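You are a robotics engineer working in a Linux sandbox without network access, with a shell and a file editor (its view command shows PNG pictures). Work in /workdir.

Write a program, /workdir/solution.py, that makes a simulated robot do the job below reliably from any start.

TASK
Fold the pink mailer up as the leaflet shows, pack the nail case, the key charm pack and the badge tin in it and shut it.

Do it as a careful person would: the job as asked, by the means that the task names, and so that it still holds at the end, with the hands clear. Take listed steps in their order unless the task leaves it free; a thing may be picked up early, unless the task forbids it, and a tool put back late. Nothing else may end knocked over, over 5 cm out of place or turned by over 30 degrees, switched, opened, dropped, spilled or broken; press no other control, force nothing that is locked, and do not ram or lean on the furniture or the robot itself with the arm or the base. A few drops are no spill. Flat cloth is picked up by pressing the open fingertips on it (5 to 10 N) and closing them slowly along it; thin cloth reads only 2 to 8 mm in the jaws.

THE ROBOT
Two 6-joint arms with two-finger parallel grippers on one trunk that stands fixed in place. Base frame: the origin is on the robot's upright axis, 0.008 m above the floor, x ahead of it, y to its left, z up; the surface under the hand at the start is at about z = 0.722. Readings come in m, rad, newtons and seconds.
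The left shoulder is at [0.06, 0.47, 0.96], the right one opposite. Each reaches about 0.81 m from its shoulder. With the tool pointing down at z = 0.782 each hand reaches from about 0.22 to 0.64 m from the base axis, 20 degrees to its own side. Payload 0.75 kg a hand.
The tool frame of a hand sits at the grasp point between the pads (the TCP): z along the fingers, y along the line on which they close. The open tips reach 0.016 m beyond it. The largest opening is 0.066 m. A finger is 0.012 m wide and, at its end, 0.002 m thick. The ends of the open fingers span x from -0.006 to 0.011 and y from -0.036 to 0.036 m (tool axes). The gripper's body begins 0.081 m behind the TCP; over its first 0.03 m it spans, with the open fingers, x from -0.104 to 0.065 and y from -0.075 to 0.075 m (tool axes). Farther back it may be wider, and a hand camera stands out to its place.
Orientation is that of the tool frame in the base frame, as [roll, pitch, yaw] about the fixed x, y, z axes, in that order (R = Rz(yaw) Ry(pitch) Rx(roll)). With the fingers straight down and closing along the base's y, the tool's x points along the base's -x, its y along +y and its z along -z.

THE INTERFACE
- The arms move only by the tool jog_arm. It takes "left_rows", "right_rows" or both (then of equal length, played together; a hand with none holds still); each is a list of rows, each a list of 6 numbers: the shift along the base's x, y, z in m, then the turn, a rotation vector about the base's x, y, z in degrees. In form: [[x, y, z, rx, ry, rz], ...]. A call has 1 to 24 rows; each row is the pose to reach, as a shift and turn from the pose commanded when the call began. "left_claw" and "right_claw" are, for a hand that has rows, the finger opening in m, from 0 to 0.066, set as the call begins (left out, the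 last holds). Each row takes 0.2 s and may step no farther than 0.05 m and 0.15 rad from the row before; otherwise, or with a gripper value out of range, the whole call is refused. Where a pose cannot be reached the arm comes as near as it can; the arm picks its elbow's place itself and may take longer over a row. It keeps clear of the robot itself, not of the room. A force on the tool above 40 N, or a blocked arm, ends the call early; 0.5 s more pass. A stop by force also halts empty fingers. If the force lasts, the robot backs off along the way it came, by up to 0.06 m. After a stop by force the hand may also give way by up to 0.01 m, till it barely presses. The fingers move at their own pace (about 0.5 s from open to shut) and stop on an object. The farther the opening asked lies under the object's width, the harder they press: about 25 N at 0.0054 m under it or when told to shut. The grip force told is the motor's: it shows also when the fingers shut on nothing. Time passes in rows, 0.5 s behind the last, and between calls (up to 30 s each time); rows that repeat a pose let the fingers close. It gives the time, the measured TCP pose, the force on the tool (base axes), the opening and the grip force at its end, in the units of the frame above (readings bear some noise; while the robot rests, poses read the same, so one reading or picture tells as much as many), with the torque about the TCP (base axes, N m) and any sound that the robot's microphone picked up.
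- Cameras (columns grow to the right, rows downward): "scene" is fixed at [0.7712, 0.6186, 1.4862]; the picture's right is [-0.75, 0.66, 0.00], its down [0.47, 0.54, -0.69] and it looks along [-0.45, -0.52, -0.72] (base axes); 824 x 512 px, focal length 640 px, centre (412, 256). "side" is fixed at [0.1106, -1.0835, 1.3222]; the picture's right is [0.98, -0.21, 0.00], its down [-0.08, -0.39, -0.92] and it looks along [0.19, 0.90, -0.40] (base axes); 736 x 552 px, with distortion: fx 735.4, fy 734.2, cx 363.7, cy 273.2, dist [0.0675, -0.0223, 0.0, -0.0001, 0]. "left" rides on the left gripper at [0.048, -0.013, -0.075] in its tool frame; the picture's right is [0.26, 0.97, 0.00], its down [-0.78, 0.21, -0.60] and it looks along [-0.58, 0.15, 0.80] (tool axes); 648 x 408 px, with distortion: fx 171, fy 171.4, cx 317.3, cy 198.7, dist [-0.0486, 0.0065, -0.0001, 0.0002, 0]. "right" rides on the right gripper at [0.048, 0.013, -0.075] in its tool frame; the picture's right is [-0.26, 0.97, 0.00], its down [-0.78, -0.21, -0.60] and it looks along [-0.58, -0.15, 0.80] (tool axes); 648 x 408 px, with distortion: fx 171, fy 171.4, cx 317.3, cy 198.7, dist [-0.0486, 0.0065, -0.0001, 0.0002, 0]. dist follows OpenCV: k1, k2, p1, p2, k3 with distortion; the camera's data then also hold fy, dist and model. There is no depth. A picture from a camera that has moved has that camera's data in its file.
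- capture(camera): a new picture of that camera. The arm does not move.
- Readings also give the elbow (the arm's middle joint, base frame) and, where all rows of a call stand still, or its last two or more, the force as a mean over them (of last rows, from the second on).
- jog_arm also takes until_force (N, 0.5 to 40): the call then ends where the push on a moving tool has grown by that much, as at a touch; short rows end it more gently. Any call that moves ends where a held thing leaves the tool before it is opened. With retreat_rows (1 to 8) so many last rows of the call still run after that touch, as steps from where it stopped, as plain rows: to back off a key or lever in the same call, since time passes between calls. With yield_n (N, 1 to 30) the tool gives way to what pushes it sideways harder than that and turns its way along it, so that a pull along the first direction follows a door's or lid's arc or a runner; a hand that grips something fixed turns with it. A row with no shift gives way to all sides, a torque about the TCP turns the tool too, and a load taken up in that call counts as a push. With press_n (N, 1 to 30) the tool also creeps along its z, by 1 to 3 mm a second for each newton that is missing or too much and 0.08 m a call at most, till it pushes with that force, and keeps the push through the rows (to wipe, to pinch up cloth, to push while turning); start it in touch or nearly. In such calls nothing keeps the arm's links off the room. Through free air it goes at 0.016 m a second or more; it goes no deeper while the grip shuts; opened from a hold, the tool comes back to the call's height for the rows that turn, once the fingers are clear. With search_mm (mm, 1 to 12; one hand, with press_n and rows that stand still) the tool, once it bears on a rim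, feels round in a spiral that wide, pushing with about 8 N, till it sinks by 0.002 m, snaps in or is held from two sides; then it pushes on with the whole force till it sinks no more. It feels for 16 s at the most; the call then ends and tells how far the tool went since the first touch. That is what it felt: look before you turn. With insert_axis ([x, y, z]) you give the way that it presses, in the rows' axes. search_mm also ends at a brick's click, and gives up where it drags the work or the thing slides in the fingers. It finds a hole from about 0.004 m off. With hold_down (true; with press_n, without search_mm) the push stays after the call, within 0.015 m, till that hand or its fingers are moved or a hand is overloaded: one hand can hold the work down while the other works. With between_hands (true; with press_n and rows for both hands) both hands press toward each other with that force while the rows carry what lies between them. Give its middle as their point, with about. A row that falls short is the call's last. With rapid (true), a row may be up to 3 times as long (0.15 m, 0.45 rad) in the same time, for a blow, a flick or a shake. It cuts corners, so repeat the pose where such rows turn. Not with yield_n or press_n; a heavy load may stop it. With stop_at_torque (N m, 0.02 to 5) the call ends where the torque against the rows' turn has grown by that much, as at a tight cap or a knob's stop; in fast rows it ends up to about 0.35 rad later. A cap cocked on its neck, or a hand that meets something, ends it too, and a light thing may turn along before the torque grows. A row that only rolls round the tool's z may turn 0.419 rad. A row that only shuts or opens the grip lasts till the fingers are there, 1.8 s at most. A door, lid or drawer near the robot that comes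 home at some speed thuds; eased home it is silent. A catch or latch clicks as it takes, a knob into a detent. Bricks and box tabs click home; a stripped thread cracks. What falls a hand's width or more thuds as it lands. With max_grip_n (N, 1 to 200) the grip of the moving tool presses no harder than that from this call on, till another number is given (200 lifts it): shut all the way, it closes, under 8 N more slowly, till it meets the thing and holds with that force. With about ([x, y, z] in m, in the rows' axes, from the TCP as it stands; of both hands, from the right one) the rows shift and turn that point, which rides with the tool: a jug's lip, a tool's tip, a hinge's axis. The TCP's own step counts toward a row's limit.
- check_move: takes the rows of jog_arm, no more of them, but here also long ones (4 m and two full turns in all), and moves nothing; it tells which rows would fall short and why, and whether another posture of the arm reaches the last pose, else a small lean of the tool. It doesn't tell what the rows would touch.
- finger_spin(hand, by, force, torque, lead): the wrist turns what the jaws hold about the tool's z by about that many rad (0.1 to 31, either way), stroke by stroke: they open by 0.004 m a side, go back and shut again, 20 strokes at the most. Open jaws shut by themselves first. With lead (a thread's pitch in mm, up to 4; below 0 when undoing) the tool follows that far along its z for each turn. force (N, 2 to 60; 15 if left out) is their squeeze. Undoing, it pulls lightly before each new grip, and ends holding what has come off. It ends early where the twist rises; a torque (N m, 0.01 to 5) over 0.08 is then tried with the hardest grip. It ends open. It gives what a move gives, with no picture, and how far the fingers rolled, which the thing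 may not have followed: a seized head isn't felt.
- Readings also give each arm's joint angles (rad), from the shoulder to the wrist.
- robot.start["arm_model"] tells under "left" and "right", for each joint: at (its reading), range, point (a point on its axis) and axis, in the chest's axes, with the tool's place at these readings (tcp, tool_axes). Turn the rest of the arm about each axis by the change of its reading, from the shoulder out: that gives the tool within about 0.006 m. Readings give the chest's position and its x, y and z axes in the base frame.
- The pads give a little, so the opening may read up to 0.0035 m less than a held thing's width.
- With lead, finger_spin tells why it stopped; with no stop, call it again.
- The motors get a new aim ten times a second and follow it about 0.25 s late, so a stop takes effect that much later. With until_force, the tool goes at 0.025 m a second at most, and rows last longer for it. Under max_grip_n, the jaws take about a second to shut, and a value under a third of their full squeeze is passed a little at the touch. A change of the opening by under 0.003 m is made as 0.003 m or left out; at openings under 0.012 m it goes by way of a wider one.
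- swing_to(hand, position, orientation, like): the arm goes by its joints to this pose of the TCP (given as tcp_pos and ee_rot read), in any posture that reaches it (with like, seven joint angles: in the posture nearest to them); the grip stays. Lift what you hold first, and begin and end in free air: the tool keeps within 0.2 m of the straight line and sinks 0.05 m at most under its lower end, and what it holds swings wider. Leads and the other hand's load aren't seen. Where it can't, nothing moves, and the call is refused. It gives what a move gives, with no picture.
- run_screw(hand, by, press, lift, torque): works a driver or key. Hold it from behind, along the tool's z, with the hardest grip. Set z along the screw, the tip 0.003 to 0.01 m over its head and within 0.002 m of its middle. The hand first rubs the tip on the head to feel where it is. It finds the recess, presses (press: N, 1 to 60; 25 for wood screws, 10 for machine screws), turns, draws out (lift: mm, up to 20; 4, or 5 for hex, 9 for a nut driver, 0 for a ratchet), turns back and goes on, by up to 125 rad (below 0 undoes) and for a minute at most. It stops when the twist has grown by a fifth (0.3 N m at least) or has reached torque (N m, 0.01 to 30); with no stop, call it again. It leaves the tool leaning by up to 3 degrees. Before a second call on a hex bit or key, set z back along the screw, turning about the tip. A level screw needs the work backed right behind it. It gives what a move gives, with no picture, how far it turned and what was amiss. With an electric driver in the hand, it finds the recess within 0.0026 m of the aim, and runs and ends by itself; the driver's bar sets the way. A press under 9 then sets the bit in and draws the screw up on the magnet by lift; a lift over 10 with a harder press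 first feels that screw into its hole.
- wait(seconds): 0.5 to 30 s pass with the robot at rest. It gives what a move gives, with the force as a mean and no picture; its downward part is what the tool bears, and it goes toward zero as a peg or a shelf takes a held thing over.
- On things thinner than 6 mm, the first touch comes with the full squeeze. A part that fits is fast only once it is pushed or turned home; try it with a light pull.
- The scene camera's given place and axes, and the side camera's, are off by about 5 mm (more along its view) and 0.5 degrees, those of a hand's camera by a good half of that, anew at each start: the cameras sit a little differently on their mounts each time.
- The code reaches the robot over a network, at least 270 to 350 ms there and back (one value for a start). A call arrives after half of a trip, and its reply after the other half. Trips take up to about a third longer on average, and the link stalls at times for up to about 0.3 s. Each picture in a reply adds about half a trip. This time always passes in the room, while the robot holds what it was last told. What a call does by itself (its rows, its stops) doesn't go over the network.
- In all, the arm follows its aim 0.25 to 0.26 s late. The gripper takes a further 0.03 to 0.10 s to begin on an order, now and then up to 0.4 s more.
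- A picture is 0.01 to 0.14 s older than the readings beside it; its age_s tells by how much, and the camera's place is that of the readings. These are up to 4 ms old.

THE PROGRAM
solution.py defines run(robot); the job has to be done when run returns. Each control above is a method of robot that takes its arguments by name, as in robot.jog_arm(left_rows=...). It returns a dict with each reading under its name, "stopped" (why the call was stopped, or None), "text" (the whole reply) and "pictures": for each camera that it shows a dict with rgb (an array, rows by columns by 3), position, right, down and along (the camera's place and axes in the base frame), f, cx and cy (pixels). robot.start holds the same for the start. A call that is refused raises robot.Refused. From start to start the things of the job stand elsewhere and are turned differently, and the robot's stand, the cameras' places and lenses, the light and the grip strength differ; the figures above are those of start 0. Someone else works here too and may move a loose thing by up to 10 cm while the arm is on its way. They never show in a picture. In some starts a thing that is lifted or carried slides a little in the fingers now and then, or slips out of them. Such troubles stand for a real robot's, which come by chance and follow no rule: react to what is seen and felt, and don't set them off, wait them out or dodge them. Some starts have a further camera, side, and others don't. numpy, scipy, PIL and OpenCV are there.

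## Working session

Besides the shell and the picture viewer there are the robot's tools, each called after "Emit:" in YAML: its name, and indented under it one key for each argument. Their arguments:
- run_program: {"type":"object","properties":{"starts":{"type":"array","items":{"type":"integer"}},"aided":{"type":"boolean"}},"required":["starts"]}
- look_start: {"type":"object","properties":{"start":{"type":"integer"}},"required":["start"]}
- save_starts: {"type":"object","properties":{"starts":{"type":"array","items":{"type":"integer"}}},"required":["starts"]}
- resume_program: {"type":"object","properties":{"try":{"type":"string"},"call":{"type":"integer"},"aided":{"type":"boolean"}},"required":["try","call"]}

Start 0 reads:
time_s: 0.0
left_tcp_pos: [0.3773, 0.1796, 1.0094]
left_ee_rot: [3.134, -0.011, 3.14]
left_ft_force: [0.9, 0.4, 1.0]
left_torque: [0.06, 0.02, 0.03]
left_grip_width: 0.066
left_finger_force: 0.0
left_joint angles: [0.74, 0.257, 0.0, 1.4, 0.002, 1.497, 0.738]
left_elbow: [0.1589, 0.3802, 1.2349]
right_tcp_pos: [0.3398, -0.098, 0.9714]
right_ee_rot: [-3.131, -0.009, 3.141]
right_ft_force: [0.4, -0.5, -0.3]
right_torque: [-0.07, 0.05, 0.01]
right_grip_width: 0.066
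right_finger_force: 0.1
right_joint angles: [0.925, 0.398, 0.0, 1.314, 0.0, 1.443, 0.925]
right_elbow: [0.1631, -0.3328, 1.2131]
chest position: [0.0, -0.0, 0.9601]
chest axes: [[1.0, -0.0002, 0.0], [0.0002, 1.0, 0.0], [0.0, 0.0, 1.0]]
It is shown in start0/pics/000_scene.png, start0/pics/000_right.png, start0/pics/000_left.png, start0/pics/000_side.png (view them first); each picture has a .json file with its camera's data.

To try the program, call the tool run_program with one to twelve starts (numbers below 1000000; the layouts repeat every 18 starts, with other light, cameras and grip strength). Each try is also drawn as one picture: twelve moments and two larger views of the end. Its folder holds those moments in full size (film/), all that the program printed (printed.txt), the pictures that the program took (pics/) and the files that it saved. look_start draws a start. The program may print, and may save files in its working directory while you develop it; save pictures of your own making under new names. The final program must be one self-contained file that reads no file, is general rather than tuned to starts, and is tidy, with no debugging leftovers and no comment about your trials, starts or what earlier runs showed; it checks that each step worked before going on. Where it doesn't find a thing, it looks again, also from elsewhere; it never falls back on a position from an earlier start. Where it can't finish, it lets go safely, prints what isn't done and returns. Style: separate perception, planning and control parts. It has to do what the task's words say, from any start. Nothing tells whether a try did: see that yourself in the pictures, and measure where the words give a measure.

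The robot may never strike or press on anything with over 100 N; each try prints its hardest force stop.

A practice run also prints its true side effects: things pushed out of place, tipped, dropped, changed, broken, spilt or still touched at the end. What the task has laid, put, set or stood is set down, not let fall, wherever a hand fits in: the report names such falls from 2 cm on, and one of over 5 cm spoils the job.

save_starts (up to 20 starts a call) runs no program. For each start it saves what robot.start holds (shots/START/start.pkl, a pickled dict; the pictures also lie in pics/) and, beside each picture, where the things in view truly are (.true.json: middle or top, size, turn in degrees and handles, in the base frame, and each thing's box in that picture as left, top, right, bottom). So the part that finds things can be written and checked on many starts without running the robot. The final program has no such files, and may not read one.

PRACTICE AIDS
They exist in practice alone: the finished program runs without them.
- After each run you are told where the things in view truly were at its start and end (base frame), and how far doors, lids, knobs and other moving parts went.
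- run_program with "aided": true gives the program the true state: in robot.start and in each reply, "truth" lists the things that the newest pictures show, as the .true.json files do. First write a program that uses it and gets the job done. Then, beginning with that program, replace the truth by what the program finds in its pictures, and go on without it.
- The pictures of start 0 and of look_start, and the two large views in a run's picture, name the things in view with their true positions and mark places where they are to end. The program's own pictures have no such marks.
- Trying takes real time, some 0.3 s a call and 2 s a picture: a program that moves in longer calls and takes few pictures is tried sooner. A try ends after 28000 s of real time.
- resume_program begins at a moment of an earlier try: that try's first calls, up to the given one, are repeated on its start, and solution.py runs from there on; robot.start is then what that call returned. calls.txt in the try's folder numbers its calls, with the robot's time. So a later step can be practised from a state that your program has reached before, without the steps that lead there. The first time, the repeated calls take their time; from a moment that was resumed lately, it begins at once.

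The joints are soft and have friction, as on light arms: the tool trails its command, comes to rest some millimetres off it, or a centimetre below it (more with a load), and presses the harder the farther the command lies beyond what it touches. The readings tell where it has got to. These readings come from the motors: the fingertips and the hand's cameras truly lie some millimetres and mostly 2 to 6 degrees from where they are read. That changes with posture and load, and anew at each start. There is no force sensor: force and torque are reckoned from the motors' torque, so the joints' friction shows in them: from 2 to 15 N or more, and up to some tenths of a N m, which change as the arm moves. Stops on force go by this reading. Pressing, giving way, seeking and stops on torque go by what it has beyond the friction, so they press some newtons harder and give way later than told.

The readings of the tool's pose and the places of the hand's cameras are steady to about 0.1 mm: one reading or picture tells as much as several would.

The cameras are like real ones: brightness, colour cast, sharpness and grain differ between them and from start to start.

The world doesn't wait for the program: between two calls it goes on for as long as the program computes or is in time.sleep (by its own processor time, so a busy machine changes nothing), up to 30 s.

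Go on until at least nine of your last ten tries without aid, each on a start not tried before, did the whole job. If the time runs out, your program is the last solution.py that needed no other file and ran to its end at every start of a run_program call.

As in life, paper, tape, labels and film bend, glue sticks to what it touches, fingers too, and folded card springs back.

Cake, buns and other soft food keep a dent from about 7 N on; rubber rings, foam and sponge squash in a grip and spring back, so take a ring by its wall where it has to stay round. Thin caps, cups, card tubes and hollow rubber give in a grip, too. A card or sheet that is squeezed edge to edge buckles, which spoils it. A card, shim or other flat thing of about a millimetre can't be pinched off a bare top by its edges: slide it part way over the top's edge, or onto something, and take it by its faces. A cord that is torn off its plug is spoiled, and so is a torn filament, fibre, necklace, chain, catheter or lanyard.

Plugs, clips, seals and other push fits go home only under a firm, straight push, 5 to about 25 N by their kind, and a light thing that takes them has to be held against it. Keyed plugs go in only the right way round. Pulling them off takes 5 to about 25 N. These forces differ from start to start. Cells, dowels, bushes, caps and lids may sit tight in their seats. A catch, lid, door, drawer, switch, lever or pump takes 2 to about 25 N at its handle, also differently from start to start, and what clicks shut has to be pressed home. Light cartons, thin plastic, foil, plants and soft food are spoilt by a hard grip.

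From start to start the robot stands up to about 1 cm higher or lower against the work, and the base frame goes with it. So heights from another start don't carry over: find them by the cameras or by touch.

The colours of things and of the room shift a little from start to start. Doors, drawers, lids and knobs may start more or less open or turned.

```bash
cd /workdir && ls -laR . | head -60 && nproc && free -g && python3 -c "import cv2,scipy,numpy;print(cv2.__version__,scipy.__version__,numpy.__version__)"
```

```text
.:
total 16
drwxr-xr-x  4 agent agent 4096 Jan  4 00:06 .
drwxr-xr-x 22 root  root  4096 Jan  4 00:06 ..
drwxr-xr-x  2 agent agent 4096 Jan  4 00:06 pics
drwxr-xr-x  3 agent agent 4096 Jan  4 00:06 start0

./pics:
total 8
drwxr-xr-x 2 agent agent 4096 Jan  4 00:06 .
drwxr-xr-x 4 agent agent 4096 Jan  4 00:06 ..

./start0:
total 12
drwxr-xr-x 3 agent agent 4096 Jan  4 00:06 .
drwxr-xr-x 4 agent agent 4096 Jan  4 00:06 ..
drwxr-xr-x 2 agent agent 4096 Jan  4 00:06 pics

./start0/pics:
total 1844
drwxr-xr-x 2 agent agent   4096 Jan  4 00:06 .
drwxr-xr-x 3 agent agent   4096 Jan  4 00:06 ..
-rw-r--r-- 1 agent agent    274 Jan  1  1970 000_left.json
-rw-r--r-- 1 agent agent 414331 Jan  1  1970 000_left.png
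-rw-r--r-- 1 agent agent    278 Jan  1  1970 000_right.json
-rw-r--r-- 1 agent agent 385496 Jan  1  1970 000_right.png
-rw-r--r-- 1 agent agent    197 Jan  1  1970 000_scene.json
-rw-r--r-- 1 agent agent 578068 Jan  1  1970 000_scene.png
-rw-r--r-- 1 agent agent    275 Jan  1  1970 000_side.json
-rw-r--r-- 1 agent agent 474707 Jan  1  1970 000_side.png
2
               total        used        free      shared  buff/cache   available
Mem:               3           0           3           0           0           3
Swap:              0           0           0
4.12.0 1.16.1 2.3.5
```

View /workdir/start0/pics/000_scene.png

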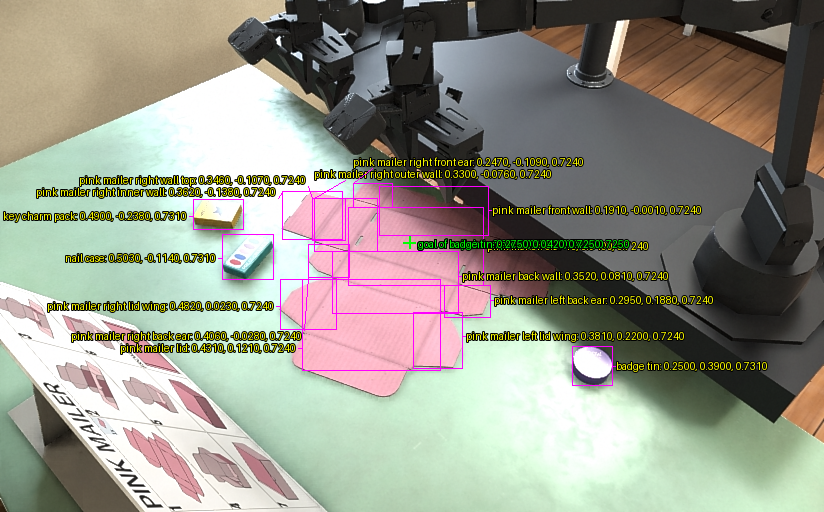

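View /workdir/start0/pics/000_right.png

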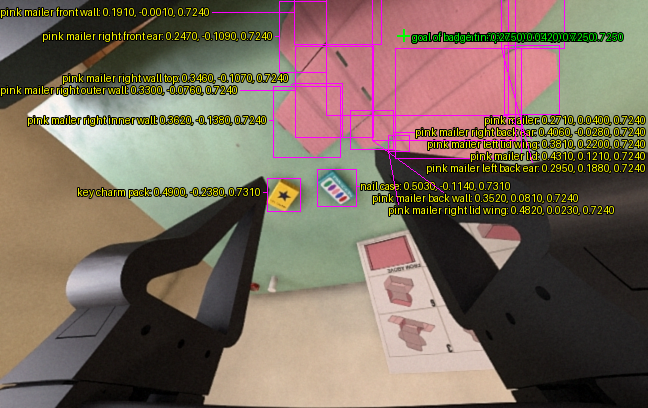

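View /workdir/start0/pics/000_left.png

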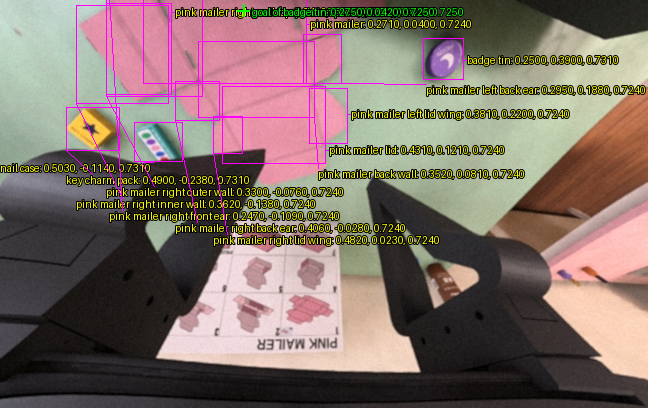

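View /workdir/start0/pics/000_side.png

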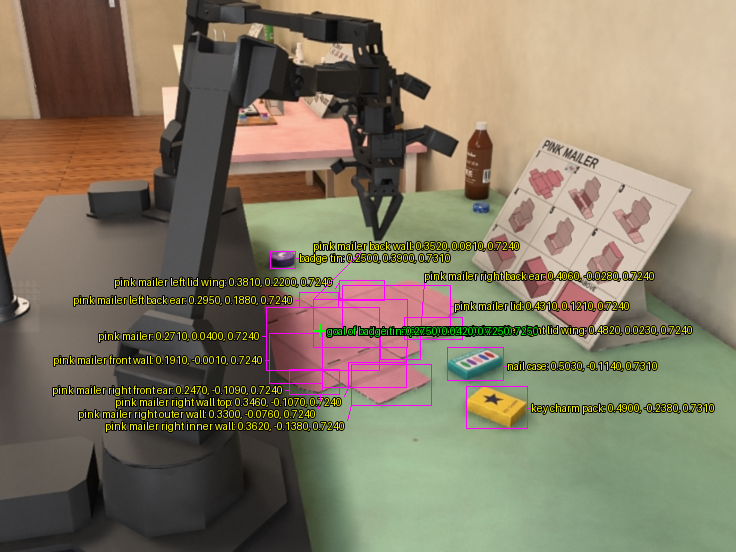

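Emit:
save_starts:
  starts: [0,1,2,3,4,5,6,7,8,9,10,11,12,13,14,15,16,17]

```text
shots/0: start.pkl, pics/000_scene.true.json, pics/000_right.true.json, pics/000_left.true.json, pics/000_side.true.json
shots/1: start.pkl, pics/000_scene.true.json, pics/000_right.true.json, pics/000_left.true.json, pics/000_side.true.json
shots/2: start.pkl, pics/000_scene.true.json, pics/000_right.true.json, pics/000_left.true.json, pics/000_side.true.json
shots/3: start.pkl, pics/000_scene.true.json, pics/000_right.true.json, pics/000_left.true.json, pics/000_side.true.json
shots/4: start.pkl, pics/000_scene.true.json, pics/000_right.true.json, pics/000_left.true.json, pics/000_side.true.json
shots/5: start.pkl, pics/000_scene.true.json, pics/000_right.true.json, pics/000_left.true.json, pics/000_side.true.json
shots/6: start.pkl, pics/000_scene.true.json, pics/000_right.true.json, pics/000_left.true.json, pics/000_side.true.json
shots/7: start.pkl, pics/000_scene.true.json, pics/000_right.true.json, pics/000_left.true.json, pics/000_side.true.json
shots/8: start.pkl, pics/000_scene.true.json, pics/000_right.true.json, pics/000_left.true.json, pics/000_side.true.json
shots/9: start.pkl, pics/000_scene.true.json, pics/000_right.true.json, pics/000_left.true.json, pics/000_side.true.json
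shots/10: start.pkl, pics/000_scene.true.json, pics/000_right.true.json, pics/000_left.true.json, pics/000_side.true.json
shots/11: start.pkl, pics/000_scene.true.json, pics/000_right.true.json, pics/000_left.true.json, pics/000_side.true.json
shots/12: start.pkl, pics/000_scene.true.json, pics/000_right.true.json, pics/000_left.true.json, pics/000_side.true.json
shots/13: start.pkl, pics/000_scene.true.json, pics/000_right.true.json, pics/000_left.true.json, pics/000_side.true.json
shots/14: start.pkl, pics/000_scene.true.json, pics/000_right.true.json, pics/000_left.true.json, pics/000_side.true.json
shots/15: start.pkl, pics/000_scene.true.json, pics/000_right.true.json, pics/000_left.true.json, pics/000_side.true.json
shots/16: start.pkl, pics/000_scene.true.json, pics/000_right.true.json, pics/000_left.true.json, pics/000_side.true.json
shots/17: start.pkl, pics/000_scene.true.json, pics/000_right.true.json, pics/000_left.true.json, pics/000_side.true.json
```

```bash
cd /workdir && cat start0/pics/*.json
```

```text
{"position": [0.3291, 0.1646, 1.0854], "right": [-0.2526, 0.9676, 0.0106], "down": [0.7826, 0.198, 0.5903], "along": [0.569, 0.1574, -0.8072], "f": 171.0, "cx": 317.3, "cy": 198.7, "fy": 171.4, "dist": [-0.0486, 0.0065, -0.0001, 0.0002, 0], "model": "radial", "age_s": 0.03}{"position": [0.2918, -0.0847, 1.0469], "right": [0.2576, 0.9662, -0.0115], "down": [0.78, -0.2009, 0.5927], "along": [0.5704, -0.1617, -0.8053], "f": 171.0, "cx": 317.3, "cy": 198.7, "fy": 171.4, "dist": [-0.0486, 0.0065, -0.0001, 0.0002, 0], "model": "radial", "age_s": 0.052}{"position": [0.7712, 0.6186, 1.4862], "right": [-0.7548, 0.656, 0.0], "down": [0.4729, 0.5441, -0.6931], "along": [-0.4547, -0.5231, -0.7209], "f": 639.8, "cx": 412.0, "cy": 256.0, "age_s": 0.044}{"position":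 [0.1106, -1.0835, 1.3222], "right": [0.9775, -0.2109, 0.0], "down": [-0.0834, -0.3864, -0.9186], "along": [0.1937, 0.8979, -0.3953], "f": 735.4, "cx": 363.7, "cy": 273.2, "fy": 734.2, "dist": [0.0675, -0.0223, 0.0, -0.0001, 0], "model": "radial", "age_s": 0.034}
```

```bash
cd /workdir && ls shots/0 shots/0/pics && cat shots/0/pics/000_scene.true.json && python3 -c "
import pickle
d=pickle.load(open('shots/0/start.pkl','rb'))
for k,v in d.items():
    if k=='pictures':
        for c,p in v.items(): print(c,{a:(b if a!='rgb' else b.shape) for a,b in p.items()})
    else: print(k,v)
"
```

```text
shots/0:
pics
start.pkl

shots/0/pics:
000_left.json
000_left.png
000_left.true.json
000_right.json
000_right.png
000_right.true.json
000_scene.json
000_scene.png
000_scene.true.json
000_side.json
000_side.png
000_side.true.json
{"time_s": 0.0, "things": [{"name": "pink mailer", "centre": [0.271, 0.04, 0.724], "size": [0.196, 0.118, 0.003], "yaw": -63.0, "tilt": 0, "foot_top_z": [0.722, 0.725], "box": [348, 207, 483, 285]}, {"name": "nail case", "centre": [0.503, -0.114, 0.731], "size": [0.082, 0.044, 0.017], "yaw": -155.0, "tilt": 0, "foot_top_z": [0.722, 0.739], "box": [222, 234, 273, 279]}, {"name": "pink mailer inside", "top": [0.275, 0.042, 0.725], "size": [0.152, 0.091], "yaw": -63.0}, {"name": "key charm pack", "centre": [0.49, -0.238, 0.731], "size": [0.048, 0.07, 0.018], "yaw": 40.0, "tilt": 0, "foot_top_z": [0.722, 0.74], "box": [193, 199, 243, 229]}, {"name": "badge tin", "centre": [0.25, 0.39, 0.731], "size": [0.054, 0.054, 0.018], "yaw": -46.0, "tilt": 0, "foot_top_z": [0.722, 0.74], "box": [572, 346, 612, 385]}, {"name": "pink mailer right wall top", "centre": [0.346, -0.107, 0.724], "moves": "turns", "axis": [-0.89, -0.46, 0.0], "pivot": [0.345, -0.104, 0.724], "now":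 0.0, "shut_open": [90.0, 0.0], "box": [312, 198, 345, 240]}, {"name": "pink mailer right outer wall", "centre": [0.33, -0.076, 0.724], "moves": "turns", "axis": [-0.89, -0.46, 0.0], "pivot": [0.316, -0.048, 0.724], "now": -0.0, "shut_open": [90.0, 0.0], "box": [314, 198, 377, 251]}, {"name": "pink mailer right inner wall", "centre": [0.362, -0.138, 0.724], "handles": [[0.372, -0.158, 0.724]], "moves": "turns", "axis": [-0.89, -0.46, 0.0], "pivot": [0.348, -0.11, 0.724], "now": 0.0, "shut_open": [90.0, 0.0], "box": [282, 191, 342, 239]}, {"name": "pink mailer right front ear", "centre": [0.247, -0.109, 0.724], "handles": [[0.26, -0.125, 0.724]], "moves": "turns", "axis": [-0.89, -0.46, 0.0], "pivot": [0.233, -0.086, 0.724], "now": -0.0, "shut_open": [90.0, 0.0], "box": [353, 183, 392, 207]}, {"name": "pink mailer right back ear", "centre": [0.406, -0.028, 0.724], "handles": [[0.412, -0.048, 0.724]], "moves": "turns", "axis": [-0.89, -0.46, 0.0], "pivot": [0.396, -0.003, 0.724], "now": 0.0, "shut_open": [90.0, 0.0], "box": [308, 244, 349, 277]}, {"name": "pink mailer left lid wing", "centre": [0.381, 0.22, 0.724], "handles": [[0.382, 0.246, 0.724]], "moves": "turns", "axis": [0.89, 0.46, 0.0], "pivot": [0.39, 0.198, 0.724], "now": 0.0, "shut_open": [90.0, 0.0], "box": [413, 312, 462, 368]}, {"name": "pink mailer lid", "centre": [0.431, 0.121, 0.724], "moves": "turns", "axis": [0.46, -0.89, 0.0], "pivot": [0.38, 0.095, 0.724], "now": -0.0, "shut_open": [90.0, 0.0], "box": [302, 279, 440, 370]}, {"name": "pink mailer left back ear", "centre": [0.295, 0.188, 0.724], "handles": [[0.283, 0.205, 0.724]], "moves": "turns", "axis": [0.89, 0.46, 0.0], "pivot": [0.309, 0.166, 0.724], "now": 0.0, "shut_open": [90.0, 0.0], "box": [444, 285, 490, 317]}, {"name": "pink mailer back wall",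 "centre": [0.352, 0.081, 0.724], "moves": "turns", "axis": [0.46, -0.89, 0.0], "pivot": [0.324, 0.067, 0.724], "now": -0.0, "shut_open": [90.0, 0.0], "box": [332, 251, 458, 313]}, {"name": "pink mailer front wall", "centre": [0.191, -0.001, 0.724], "moves": "turns", "axis": [-0.46, 0.89, 0.0], "pivot": [0.219, 0.013, 0.724], "now": 0.0, "shut_open": [90.0, 0.0], "box": [379, 186, 488, 235]}, {"name": "pink mailer right lid wing", "centre": [0.482, 0.023, 0.724], "handles": [[0.503, 0.009, 0.724]], "moves": "turns", "axis": [-0.89, -0.46, 0.0], "pivot": [0.469, 0.043, 0.724], "now": 0.0, "shut_open": [90.0, 0.0], "box": [280, 279, 336, 329]}]}stopped None
text time_s: 0.0
left_tcp_pos: [0.3773, 0.1796, 1.0094]
left_ee_rot: [3.134, -0.011, 3.14]
left_ft_force: [0.9, 0.4, 1.0]
left_torque: [0.06, 0.02, 0.03]
left_grip_width: 0.066
left_finger_force: 0.0
left_joint angles: [0.74, 0.257, 0.0, 1.4, 0.002, 1.497, 0.738]
left_elbow: [0.1589, 0.3802, 1.2349]
right_tcp_pos: [0.3398, -0.098, 0.9714]
right_ee_rot: [-3.131, -0.009, 3.141]
right_ft_force: [0.4, -0.5, -0.3]
right_torque: [-0.07, 0.05, 0.01]
right_grip_width: 0.066
right_finger_force: 0.1
right_joint angles: [0.925, 0.398, 0.0, 1.314, 0.0, 1.443, 0.925]
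right_elbow: [0.1631, -0.3328, 1.2131]
chest position: [0.0, -0.0, 0.9601]
chest axes: [[1.0, -0.0002, 0.0], [0.0002, 1.0, 0.0], [0.0, 0.0, 1.0]]
time_s 0.0
left_tcp_pos [0.3773, 0.1796, 1.0094]
left_ee_rot [3.134, -0.011, 3.14]
left_ft_force [0.9, 0.4, 1.0]
left_torque [0.06, 0.02, 0.03]
left_grip_width 0.066
left_finger_force 0.0
left_joint angles [0.74, 0.257, 0.0, 1.4, 0.002, 1.497, 0.738]
left_elbow [0.1589, 0.3802, 1.2349]
right_tcp_pos [0.3398, -0.098, 0.9714]
right_ee_rot [-3.131, -0.009, 3.141]
right_ft_force [0.4, -0.5, -0.3]
right_torque [-0.07, 0.05, 0.01]
right_grip_width 0.066
right_finger_force 0.1
right_joint angles [0.925, 0.398, 0.0, 1.314, 0.0, 1.443, 0.925]
right_elbow [0.1631, -0.3328, 1.2131]
chest position [0.0, -0.0, 0.9601]
chest axes [[1.0, -0.0002, 0.0], [0.0002, 1.0, 0.0], [0.0, 0.0, 1.0]]
scene {'position': array([0.7712, 0.6186, 1.4862]), 'right': array([-0.7548,  0.656 ,  0.    ]), 'down': array([ 0.4729,  0.5441, -0.6931]), 'along': array([-0.4547, -0.5231, -0.7209]), 'f': 639.8, 'cx': 412.0, 'cy': 256.0, 'age_s': 0.044, 'rgb': (512, 824, 3)}
right {'position': array([ 0.2918, -0.0847,  1.0469]), 'right': array([ 0.2576,  0.9662, -0.0115]), 'down': array([ 0.78  , -0.2009,  0.5927]), 'along': array([ 0.5704, -0.1617, -0.8053]), 'f': 171.0, 'cx': 317.3, 'cy': 198.7, 'fy': 171.4, 'dist': array([-0.0486,  0.0065, -0.0001,  0.0002,  0.    ]), 'model': 'radial', 'age_s': 0.052, 'rgb': (408, 648, 3)}
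left {'position': array([0.3291, 0.1646, 1.0854]), 'right': array([-0.2526,  0.9676,  0.0106]), 'down': array([0.7826, 0.198 , 0.5903]), 'along': array([ 0.569 ,  0.1574, -0.8072]), 'f': 171.0, 'cx': 317.3, 'cy': 198.7, 'fy': 171.4, 'dist': array([-0.0486,  0.0065, -0.0001,  0.0002,  0.    ]), 'model': 'radial', 'age_s': 0.03, 'rgb': (408, 648, 3)}
side {'position': array([ 0.1106, -1.0835,  1.3222]), 'right': array([ 0.9775, -0.2109,  0.    ]), 'down': array([-0.0834, -0.3864, -0.9186]), 'along': array([ 0.1937,  0.8979, -0.3953]), 'f': 735.4, 'cx': 363.7, 'cy': 273.2, 'fy': 734.2, 'dist': array([ 0.0675, -0.0223,  0.    , -0.0001,  0.    ]), 'model': 'radial', 'age_s': 0.034, 'rgb': (552, 736, 3)}
arm_model {'left': {'at': [0.74054, 0.25691, 0.0, 1.40045, 0.00244, 1.49784, 0.73775], 'range': [[-3.05433, 3.05433], [-1.81514, 1.22173], [0.0, 0.0], [0.03491, 3.10669], [-3.05433, 3.05433], [-1.8326, 2.19911], [-3.05433, 3.05433]], 'point': [[0.06, 0.47, -0.0481], [0.06, 0.47, 0.0], [0.06, 0.47, 0.0], [0.1588, 0.3797, 0.275], [0.3059, 0.2453, 0.2577], [0.3794, 0.1781, 0.2491], [0.3782, 0.1789, 0.1443]], 'axis': [[0.0, 0.0, -1.0], [0.6746, 0.7381, 0.0], [0.0, 0.0, 0.0], [0.6746, 0.7381, 0.0], [-0.7354, 0.6721, 0.0865], [0.6745, 0.7383, -0.0024], [0.0116, -0.0074, 0.9999]], 'slides': [False, False, False, False, False, False, False], 'tcp': [0.3771, 0.1796, 0.0494], 'tool_axes': [[-0.9999, 0.0017, 0.0108], [0.0018, 1.0, 0.0074], [-0.0108, 0.0074, -0.9999]]}, 'right': {'at': [0.92572, 0.39846, 0.0, 1.31371, 0.0007, 1.44374, 0.92502], 'range': [[-3.05433, 3.05433], [-1.81514, 1.22173], [0.0, 0.0], [0.03491, 3.10669], [-3.05433, 3.05433], [-1.8326, 2.19911], [-3.05433, 3.05433]], 'point': [[0.06, -0.47, -0.048], [0.06, -0.47, 0.0], [0.06, -0.47, 0.0], [0.163, -0.3331, 0.2534], [0.2821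, -0.1749, 0.2252], [0.3416, -0.0958, 0.2111], [0.3406, -0.097, 0.1064]], 'axis': [[0.0, 0.0, 1.0], [-0.799, 0.6013, 0.0], [0.0, 0.0, 0.0], [-0.799, 0.6013, 0.0], [0.5953, 0.791, -0.1409], [-0.799, 0.6014, 0.0006], [-0.0091, -0.0111, -0.9999]], 'slides': [False, False, False, False, False, False, False], 'tcp': [0.3398, -0.098, 0.0114], 'tool_axes': [[-1.0, 0.0003, 0.0083], [0.0002, 0.9999, -0.0111], [-0.0083, -0.0111, -0.9999]]}}
```

View /workdir/shots/0/pics/000_scene.png

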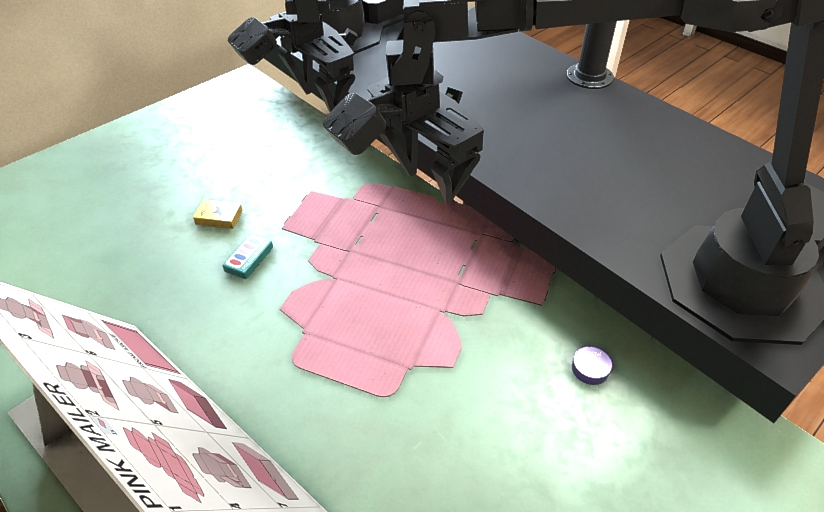

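```bash
cd /workdir && mkdir -p dev view && cat > dev/survey.py <<'E'
import json,glob,pickle,numpy as np
from PIL import Image
for s in range(18):
    T={}
    for f in glob.glob(f'shots/{s}/pics/*.true.json'):
        for t in json.load(open(f))['things']: T[t['name']]=t
    d=pickle.load(open(f'shots/{s}/start.pkl','rb'))
    print(s,list(d['pictures']),d['pictures']['scene']['position'],d['pictures']['scene']['f'],d['pictures']['scene']['rgb'].shape)
    for n in ['pink mailer','nail case','key charm pack','badge tin']:
        t=T.get(n)
        if t: print('    ',n,t['centre'],t['size'],t['yaw'],t['foot_top_z'])
    if s==0: print(list(T))
ims=[Image.open(f'shots/{s}/pics/000_scene.png').resize((618,384)) for s in range(18)]
for k in range(2):
    M=Image.new('RGB',(618*3,384*3))
    for i in range(9): M.paste(ims[k*9+i],((i%3)*618,(i//3)*384))
    M.save(f'view/m{k}.png')
E
python3 dev/survey.py
```

```text
0 ['scene', 'right', 'left', 'side'] [0.7712 0.6186 1.4862] 639.8 (512, 824, 3)
     pink mailer [0.271, 0.04, 0.724] [0.196, 0.118, 0.003] -63.0 [0.722, 0.725]
     nail case [0.503, -0.114, 0.731] [0.082, 0.044, 0.017] -155.0 [0.722, 0.739]
     key charm pack [0.49, -0.238, 0.731] [0.048, 0.07, 0.018] 40.0 [0.722, 0.74]
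     badge tin [0.25, 0.39, 0.731] [0.054, 0.054, 0.018] -46.0 [0.722, 0.74]
['pink mailer', 'nail case', 'pink mailer inside', 'key charm pack', 'badge tin', 'pink mailer right wall top', 'pink mailer right outer wall', 'pink mailer right inner wall', 'pink mailer right front ear', 'pink mailer right back ear', 'pink mailer left lid wing', 'pink mailer lid', 'pink mailer left back ear', 'pink mailer back wall', 'pink mailer front wall', 'pink mailer right lid wing']
1 ['scene', 'right', 'left', 'side'] [0.4293 0.5737 1.5913] 541.3 (512, 824, 3)
     pink mailer [0.37, 0.096, 0.737] [0.196, 0.118, 0.003] -107.0 [0.735, 0.738]
     nail case [0.473, -0.242, 0.744] [0.082, 0.044, 0.017] -39.0 [0.735, 0.752]
     key charm pack [0.332, -0.329, 0.744] [0.048, 0.07, 0.018] -167.0 [0.735, 0.753]
     badge tin [0.557, 0.338, 0.744] [0.054, 0.054, 0.018] 174.0 [0.735, 0.753]
2 ['scene', 'right', 'left', 'side'] [0.3395 0.4115 1.6385] 511.7 (512, 824, 3)
     pink mailer [0.249, -0.12, 0.727] [0.196, 0.118, 0.003] -105.0 [0.726, 0.729]
     nail case [0.293, -0.513, 0.734] [0.082, 0.044, 0.017] 59.0 [0.726, 0.743]
     key charm pack [0.445, -0.376, 0.735] [0.048, 0.07, 0.018] 25.0 [0.726, 0.744]
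     badge tin [0.252, 0.169, 0.735] [0.054, 0.054, 0.018] 153.0 [0.726, 0.744]
3 ['scene', 'right', 'left', 'side'] [ 0.372  -0.7324  1.4943] 589.9 (512, 824, 3)
     pink mailer [0.429, 0.0, 0.732] [0.196, 0.118, 0.003] -79.0 [0.731, 0.734]
     nail case [0.432, -0.332, 0.739] [0.082, 0.044, 0.017] -39.0 [0.731, 0.748]
     key charm pack [0.616, -0.343, 0.74] [0.048, 0.07, 0.018] -143.0 [0.731, 0.749]
     badge tin [0.4, 0.413, 0.74] [0.054, 0.054, 0.018] -73.0 [0.731, 0.749]
4 ['scene', 'right', 'left', 'side'] [ 0.2745 -0.8852  1.3641] 563.9 (512, 824, 3)
     pink mailer [0.324, -0.076, 0.732] [0.196, 0.118, 0.003] -106.0 [0.73, 0.733]
     nail case [0.558, -0.39, 0.739] [0.082, 0.044, 0.017] 48.0 [0.73, 0.747]
     key charm pack [0.463, -0.508, 0.739] [0.048, 0.07, 0.018] 174.0 [0.73, 0.748]
     badge tin [0.437, 0.218, 0.739] [0.054, 0.054, 0.018] 78.0 [0.73, 0.748]
5 ['scene', 'right', 'left', 'side'] [ 0.1608 -0.8533  1.4025] 613.9 (512, 824, 3)
     pink mailer [0.304, -0.131, 0.727] [0.196, 0.118, 0.003] -89.0 [0.726, 0.729]
     nail case [0.506, -0.362, 0.734] [0.082, 0.044, 0.017] -59.0 [0.726, 0.743]
     key charm pack [0.491, -0.496, 0.735] [0.048, 0.07, 0.018] -3.0 [0.726, 0.744]
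     badge tin [0.348, 0.3, 0.735] [0.054, 0.054, 0.018] 143.0 [0.726, 0.744]
6 ['scene', 'right', 'left', 'side'] [0.234  0.8036 1.5187] 499.5 (512, 824, 3)
     pink mailer [0.29, 0.016, 0.74] [0.196, 0.118, 0.003] -80.0 [0.739, 0.742]
     nail case [0.225, -0.367, 0.747] [0.082, 0.044, 0.017] -12.0 [0.739, 0.756]
     key charm pack [0.538, -0.194, 0.748] [0.048, 0.07, 0.018] 133.0 [0.739, 0.757]
     badge tin [0.325, 0.452, 0.748] [0.054, 0.054, 0.018] -134.0 [0.739, 0.757]
7 ['scene', 'right', 'left', 'side'] [0.4123 0.6563 1.4152] 533.4 (512, 824, 3)
     pink mailer [0.271, -0.224, 0.736] [0.196, 0.118, 0.003] -95.0 [0.735, 0.738]
     nail case [0.564, -0.458, 0.743] [0.082, 0.044, 0.017] -72.0 [0.735, 0.752]
     key charm pack [0.394, -0.465, 0.744] [0.048, 0.07, 0.018] -107.0 [0.735, 0.753]
     badge tin [0.39, 0.253, 0.744] [0.054, 0.054, 0.018] -84.0 [0.735, 0.753]
8 ['scene', 'right', 'left', 'side'] [0.286  0.5872 1.4983] 673.4 (512, 824, 3)
     pink mailer [0.322, 0.01, 0.737] [0.196, 0.118, 0.003] -88.0 [0.736, 0.739]
     nail case [0.356, -0.318, 0.744] [0.082, 0.044, 0.017] 114.0 [0.736, 0.753]
     key charm pack [0.466, -0.349, 0.745] [0.048, 0.07, 0.018] 92.0 [0.736, 0.754]
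     badge tin [0.431, 0.263, 0.745] [0.054, 0.054, 0.018] 9.0 [0.736, 0.754]
9 ['scene', 'right', 'left', 'side'] [0.3365 0.7475 1.4805] 583.1 (512, 824, 3)
     pink mailer [0.353, 0.04, 0.739] [0.196, 0.118, 0.003] -129.0 [0.737, 0.74]
     nail case [0.293, -0.339, 0.746] [0.082, 0.044, 0.017] 48.0 [0.737, 0.754]
     key charm pack [0.583, -0.27, 0.746] [0.048, 0.07, 0.018] 23.0 [0.737, 0.755]
     badge tin [0.382, 0.378, 0.746] [0.054, 0.054, 0.018] 92.0 [0.737, 0.755]
10 ['scene', 'right', 'left', 'side'] [8.0000e-04 2.8800e-01 1.6715e+00] 510.5 (512, 824, 3)
     pink mailer [0.393, -0.059, 0.74] [0.196, 0.118, 0.003] -24.0 [0.739, 0.742]
     nail case [0.477, -0.506, 0.747] [0.082, 0.044, 0.017] 122.0 [0.739, 0.756]
     key charm pack [0.422, -0.281, 0.748] [0.048, 0.07, 0.018] 130.0 [0.739, 0.757]
     badge tin [0.318, 0.264, 0.748] [0.054, 0.054, 0.018] 129.0 [0.739, 0.757]
11 ['scene', 'right', 'left', 'side'] [ 0.8191 -0.4529  1.6118] 496.3 (512, 824, 3)
     pink mailer [0.329, -0.038, 0.727] [0.196, 0.118, 0.003] -92.0 [0.725, 0.728]
     nail case [0.423, -0.422, 0.734] [0.082, 0.044, 0.017] -85.0 [0.725, 0.742]
     key charm pack [0.515, -0.44, 0.734] [0.048, 0.07, 0.018] -65.0 [0.725, 0.743]
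     badge tin [0.293, 0.294, 0.734] [0.054, 0.054, 0.018] 176.0 [0.725, 0.743]
12 ['scene', 'right', 'left', 'side'] [0.3003 0.7576 1.4236] 616.8 (512, 824, 3)
     pink mailer [0.333, 0.034, 0.725] [0.196, 0.118, 0.003] -72.0 [0.723, 0.726]
     nail case [0.549, -0.139, 0.732] [0.082, 0.044, 0.017] 53.0 [0.723, 0.74]
     key charm pack [0.295, -0.417, 0.732] [0.048, 0.07, 0.018] -121.0 [0.723, 0.741]
     badge tin [0.397, 0.34, 0.732] [0.054, 0.054, 0.018] 124.0 [0.723, 0.741]
13 ['scene', 'right', 'left', 'side'] [-0.0446 -0.7096  1.9512] 698.4 (512, 824, 3)
     pink mailer [0.331, -0.068, 0.73] [0.196, 0.118, 0.003] -117.0 [0.729, 0.732]
     nail case [0.297, -0.449, 0.737] [0.082, 0.044, 0.017] 121.0 [0.729, 0.746]
     key charm pack [0.423, -0.359, 0.738] [0.048, 0.07, 0.018] 98.0 [0.729, 0.747]
     badge tin [0.342, 0.228, 0.738] [0.054, 0.054, 0.018] 27.0 [0.729, 0.747]
14 ['scene', 'right', 'left', 'side'] [0.2549 0.7556 1.3845] 703.4 (512, 824, 3)
     pink mailer [0.346, -0.045, 0.74] [0.196, 0.118, 0.003] -13.0 [0.739, 0.742]
     nail case [0.399, -0.251, 0.747] [0.082, 0.044, 0.017] -29.0 [0.739, 0.756]
     key charm pack [0.304, -0.315, 0.748] [0.048, 0.07, 0.018] -142.0 [0.739, 0.757]
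     badge tin [0.372, 0.321, 0.748] [0.054, 0.054, 0.018] -134.0 [0.739, 0.757]
15 ['scene', 'right', 'left', 'side'] [0.1282 0.9272 2.1554] 703.4 (512, 824, 3)
     pink mailer [0.375, -0.093, 0.725] [0.196, 0.118, 0.003] -125.0 [0.723, 0.726]
     nail case [0.401, -0.353, 0.732] [0.082, 0.044, 0.017] 131.0 [0.723, 0.74]
     key charm pack [0.426, -0.466, 0.732] [0.048, 0.07, 0.018] 29.0 [0.723, 0.741]
     badge tin [0.381, 0.19, 0.732] [0.054, 0.054, 0.018] 117.0 [0.723, 0.741]
16 ['scene', 'right', 'left', 'side'] [ 0.2189 -0.7764  1.3731] 598.6 (512, 824, 3)
     pink mailer [0.391, -0.03, 0.737] [0.196, 0.118, 0.003] -27.0 [0.735, 0.738]
     nail case [0.416, -0.273, 0.744] [0.082, 0.044, 0.017] -177.0 [0.735, 0.752]
     key charm pack [0.337, -0.367, 0.744] [0.048, 0.07, 0.018] 0.0 [0.735, 0.753]
     badge tin [0.333, 0.456, 0.744] [0.054, 0.054, 0.018] 32.0 [0.735, 0.753]
17 ['scene', 'right', 'left', 'side'] [ 0.1968 -0.731   1.4066] 608.9 (512, 824, 3)
     pink mailer [0.44, 0.213, 0.734] [0.196, 0.118, 0.003] -9.0 [0.732, 0.735]
     nail case [0.418, -0.116, 0.741] [0.082, 0.044, 0.017] -161.0 [0.732, 0.749]
     key charm pack [0.448, -0.317, 0.741] [0.048, 0.07, 0.018] 21.0 [0.732, 0.75]
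     badge tin [0.26, 0.428, 0.741] [0.054, 0.054, 0.018] -37.0 [0.732, 0.75]
```

View /workdir/view/m0.png

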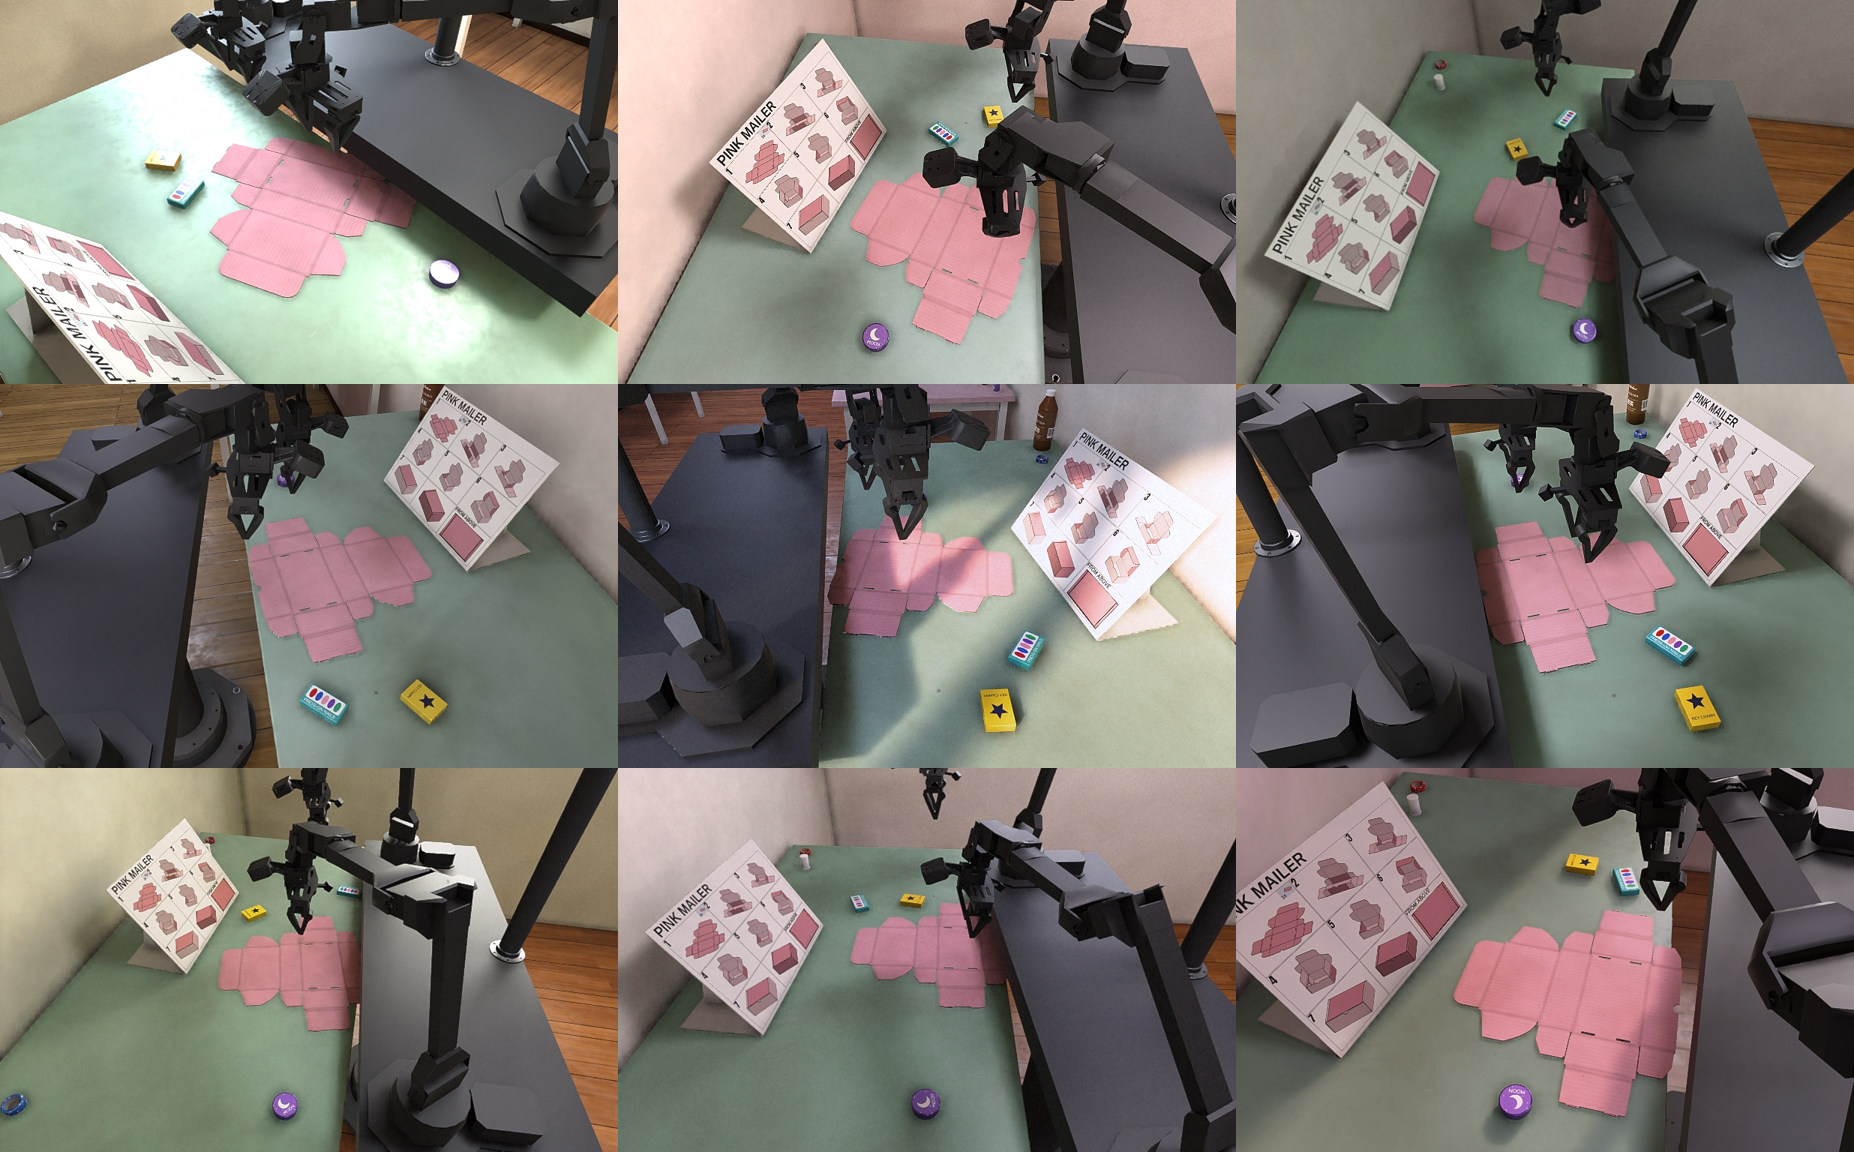

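View /workdir/view/m1.png

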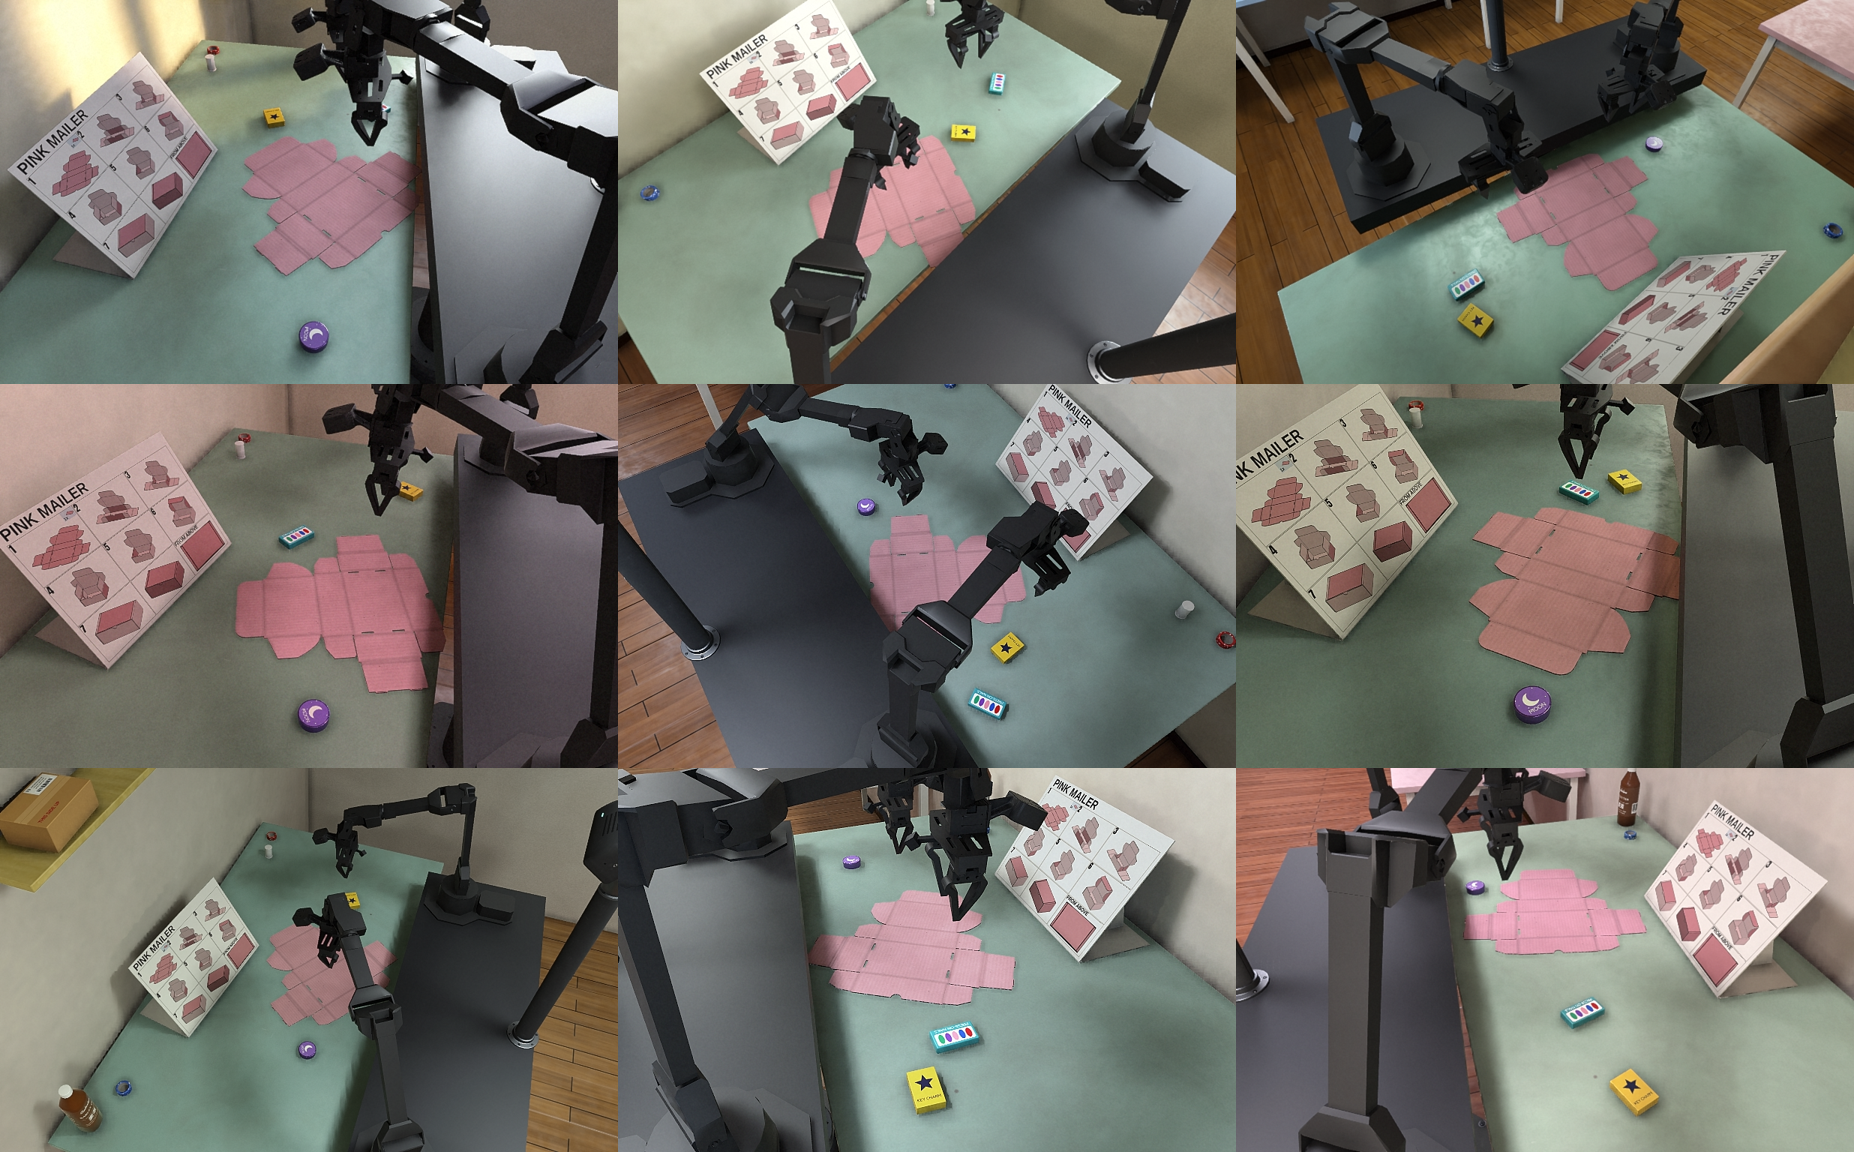

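```bash
cd /workdir && python3 -c "
import cv2,numpy as np
im=cv2.imread('shots/8/pics/000_scene.png')
c=cv2.resize(im[0:400,0:330],None,fx=3,fy=3,interpolation=cv2.INTER_CUBIC)
cv2.imwrite('view/leaf.png',c)
"
python3 - <<'E'
import json,glob,numpy as np
A={}
for s in range(18):
    T={}
    for f in glob.glob(f'/workdir/shots/{s}/pics/*.true.json'):
        for t in json.load(open(f))['things']: T[t['name']]=t
    m=T['pink mailer'];c=np.array(m['centre'])
    # yaw from lid
    l=np.array(T['pink mailer lid']['centre'])-c
    a=np.arctan2(l[1],l[0])
    R=np.array([[np.cos(a),np.sin(a),0],[-np.sin(a),np.cos(a),0],[0,0,1]])
    for n,t in T.items():
        if 'pivot' in t:
            A.setdefault(n,[]).append(np.r_[R@(np.array(t['centre'])-c),R@(np.array(t['pivot'])-c),R@np.array(t['axis'])/1000,R@(np.array(t.get('handles',[c])[0])-c),np.array(t['shut_open'])/1000,t['now']/1000])
        elif n not in A: A[n]=[]
np.set_printoptions(precision=1,suppress=True,linewidth=200)
for n,v in A.items():
    print(n.ljust(32),len(v),np.mean(v,0)*1000 if v else '')
E
```

```text
Traceback (most recent call last):
  File "<stdin>", line 9, in <module>
KeyError: 'pink mailer lid'
```

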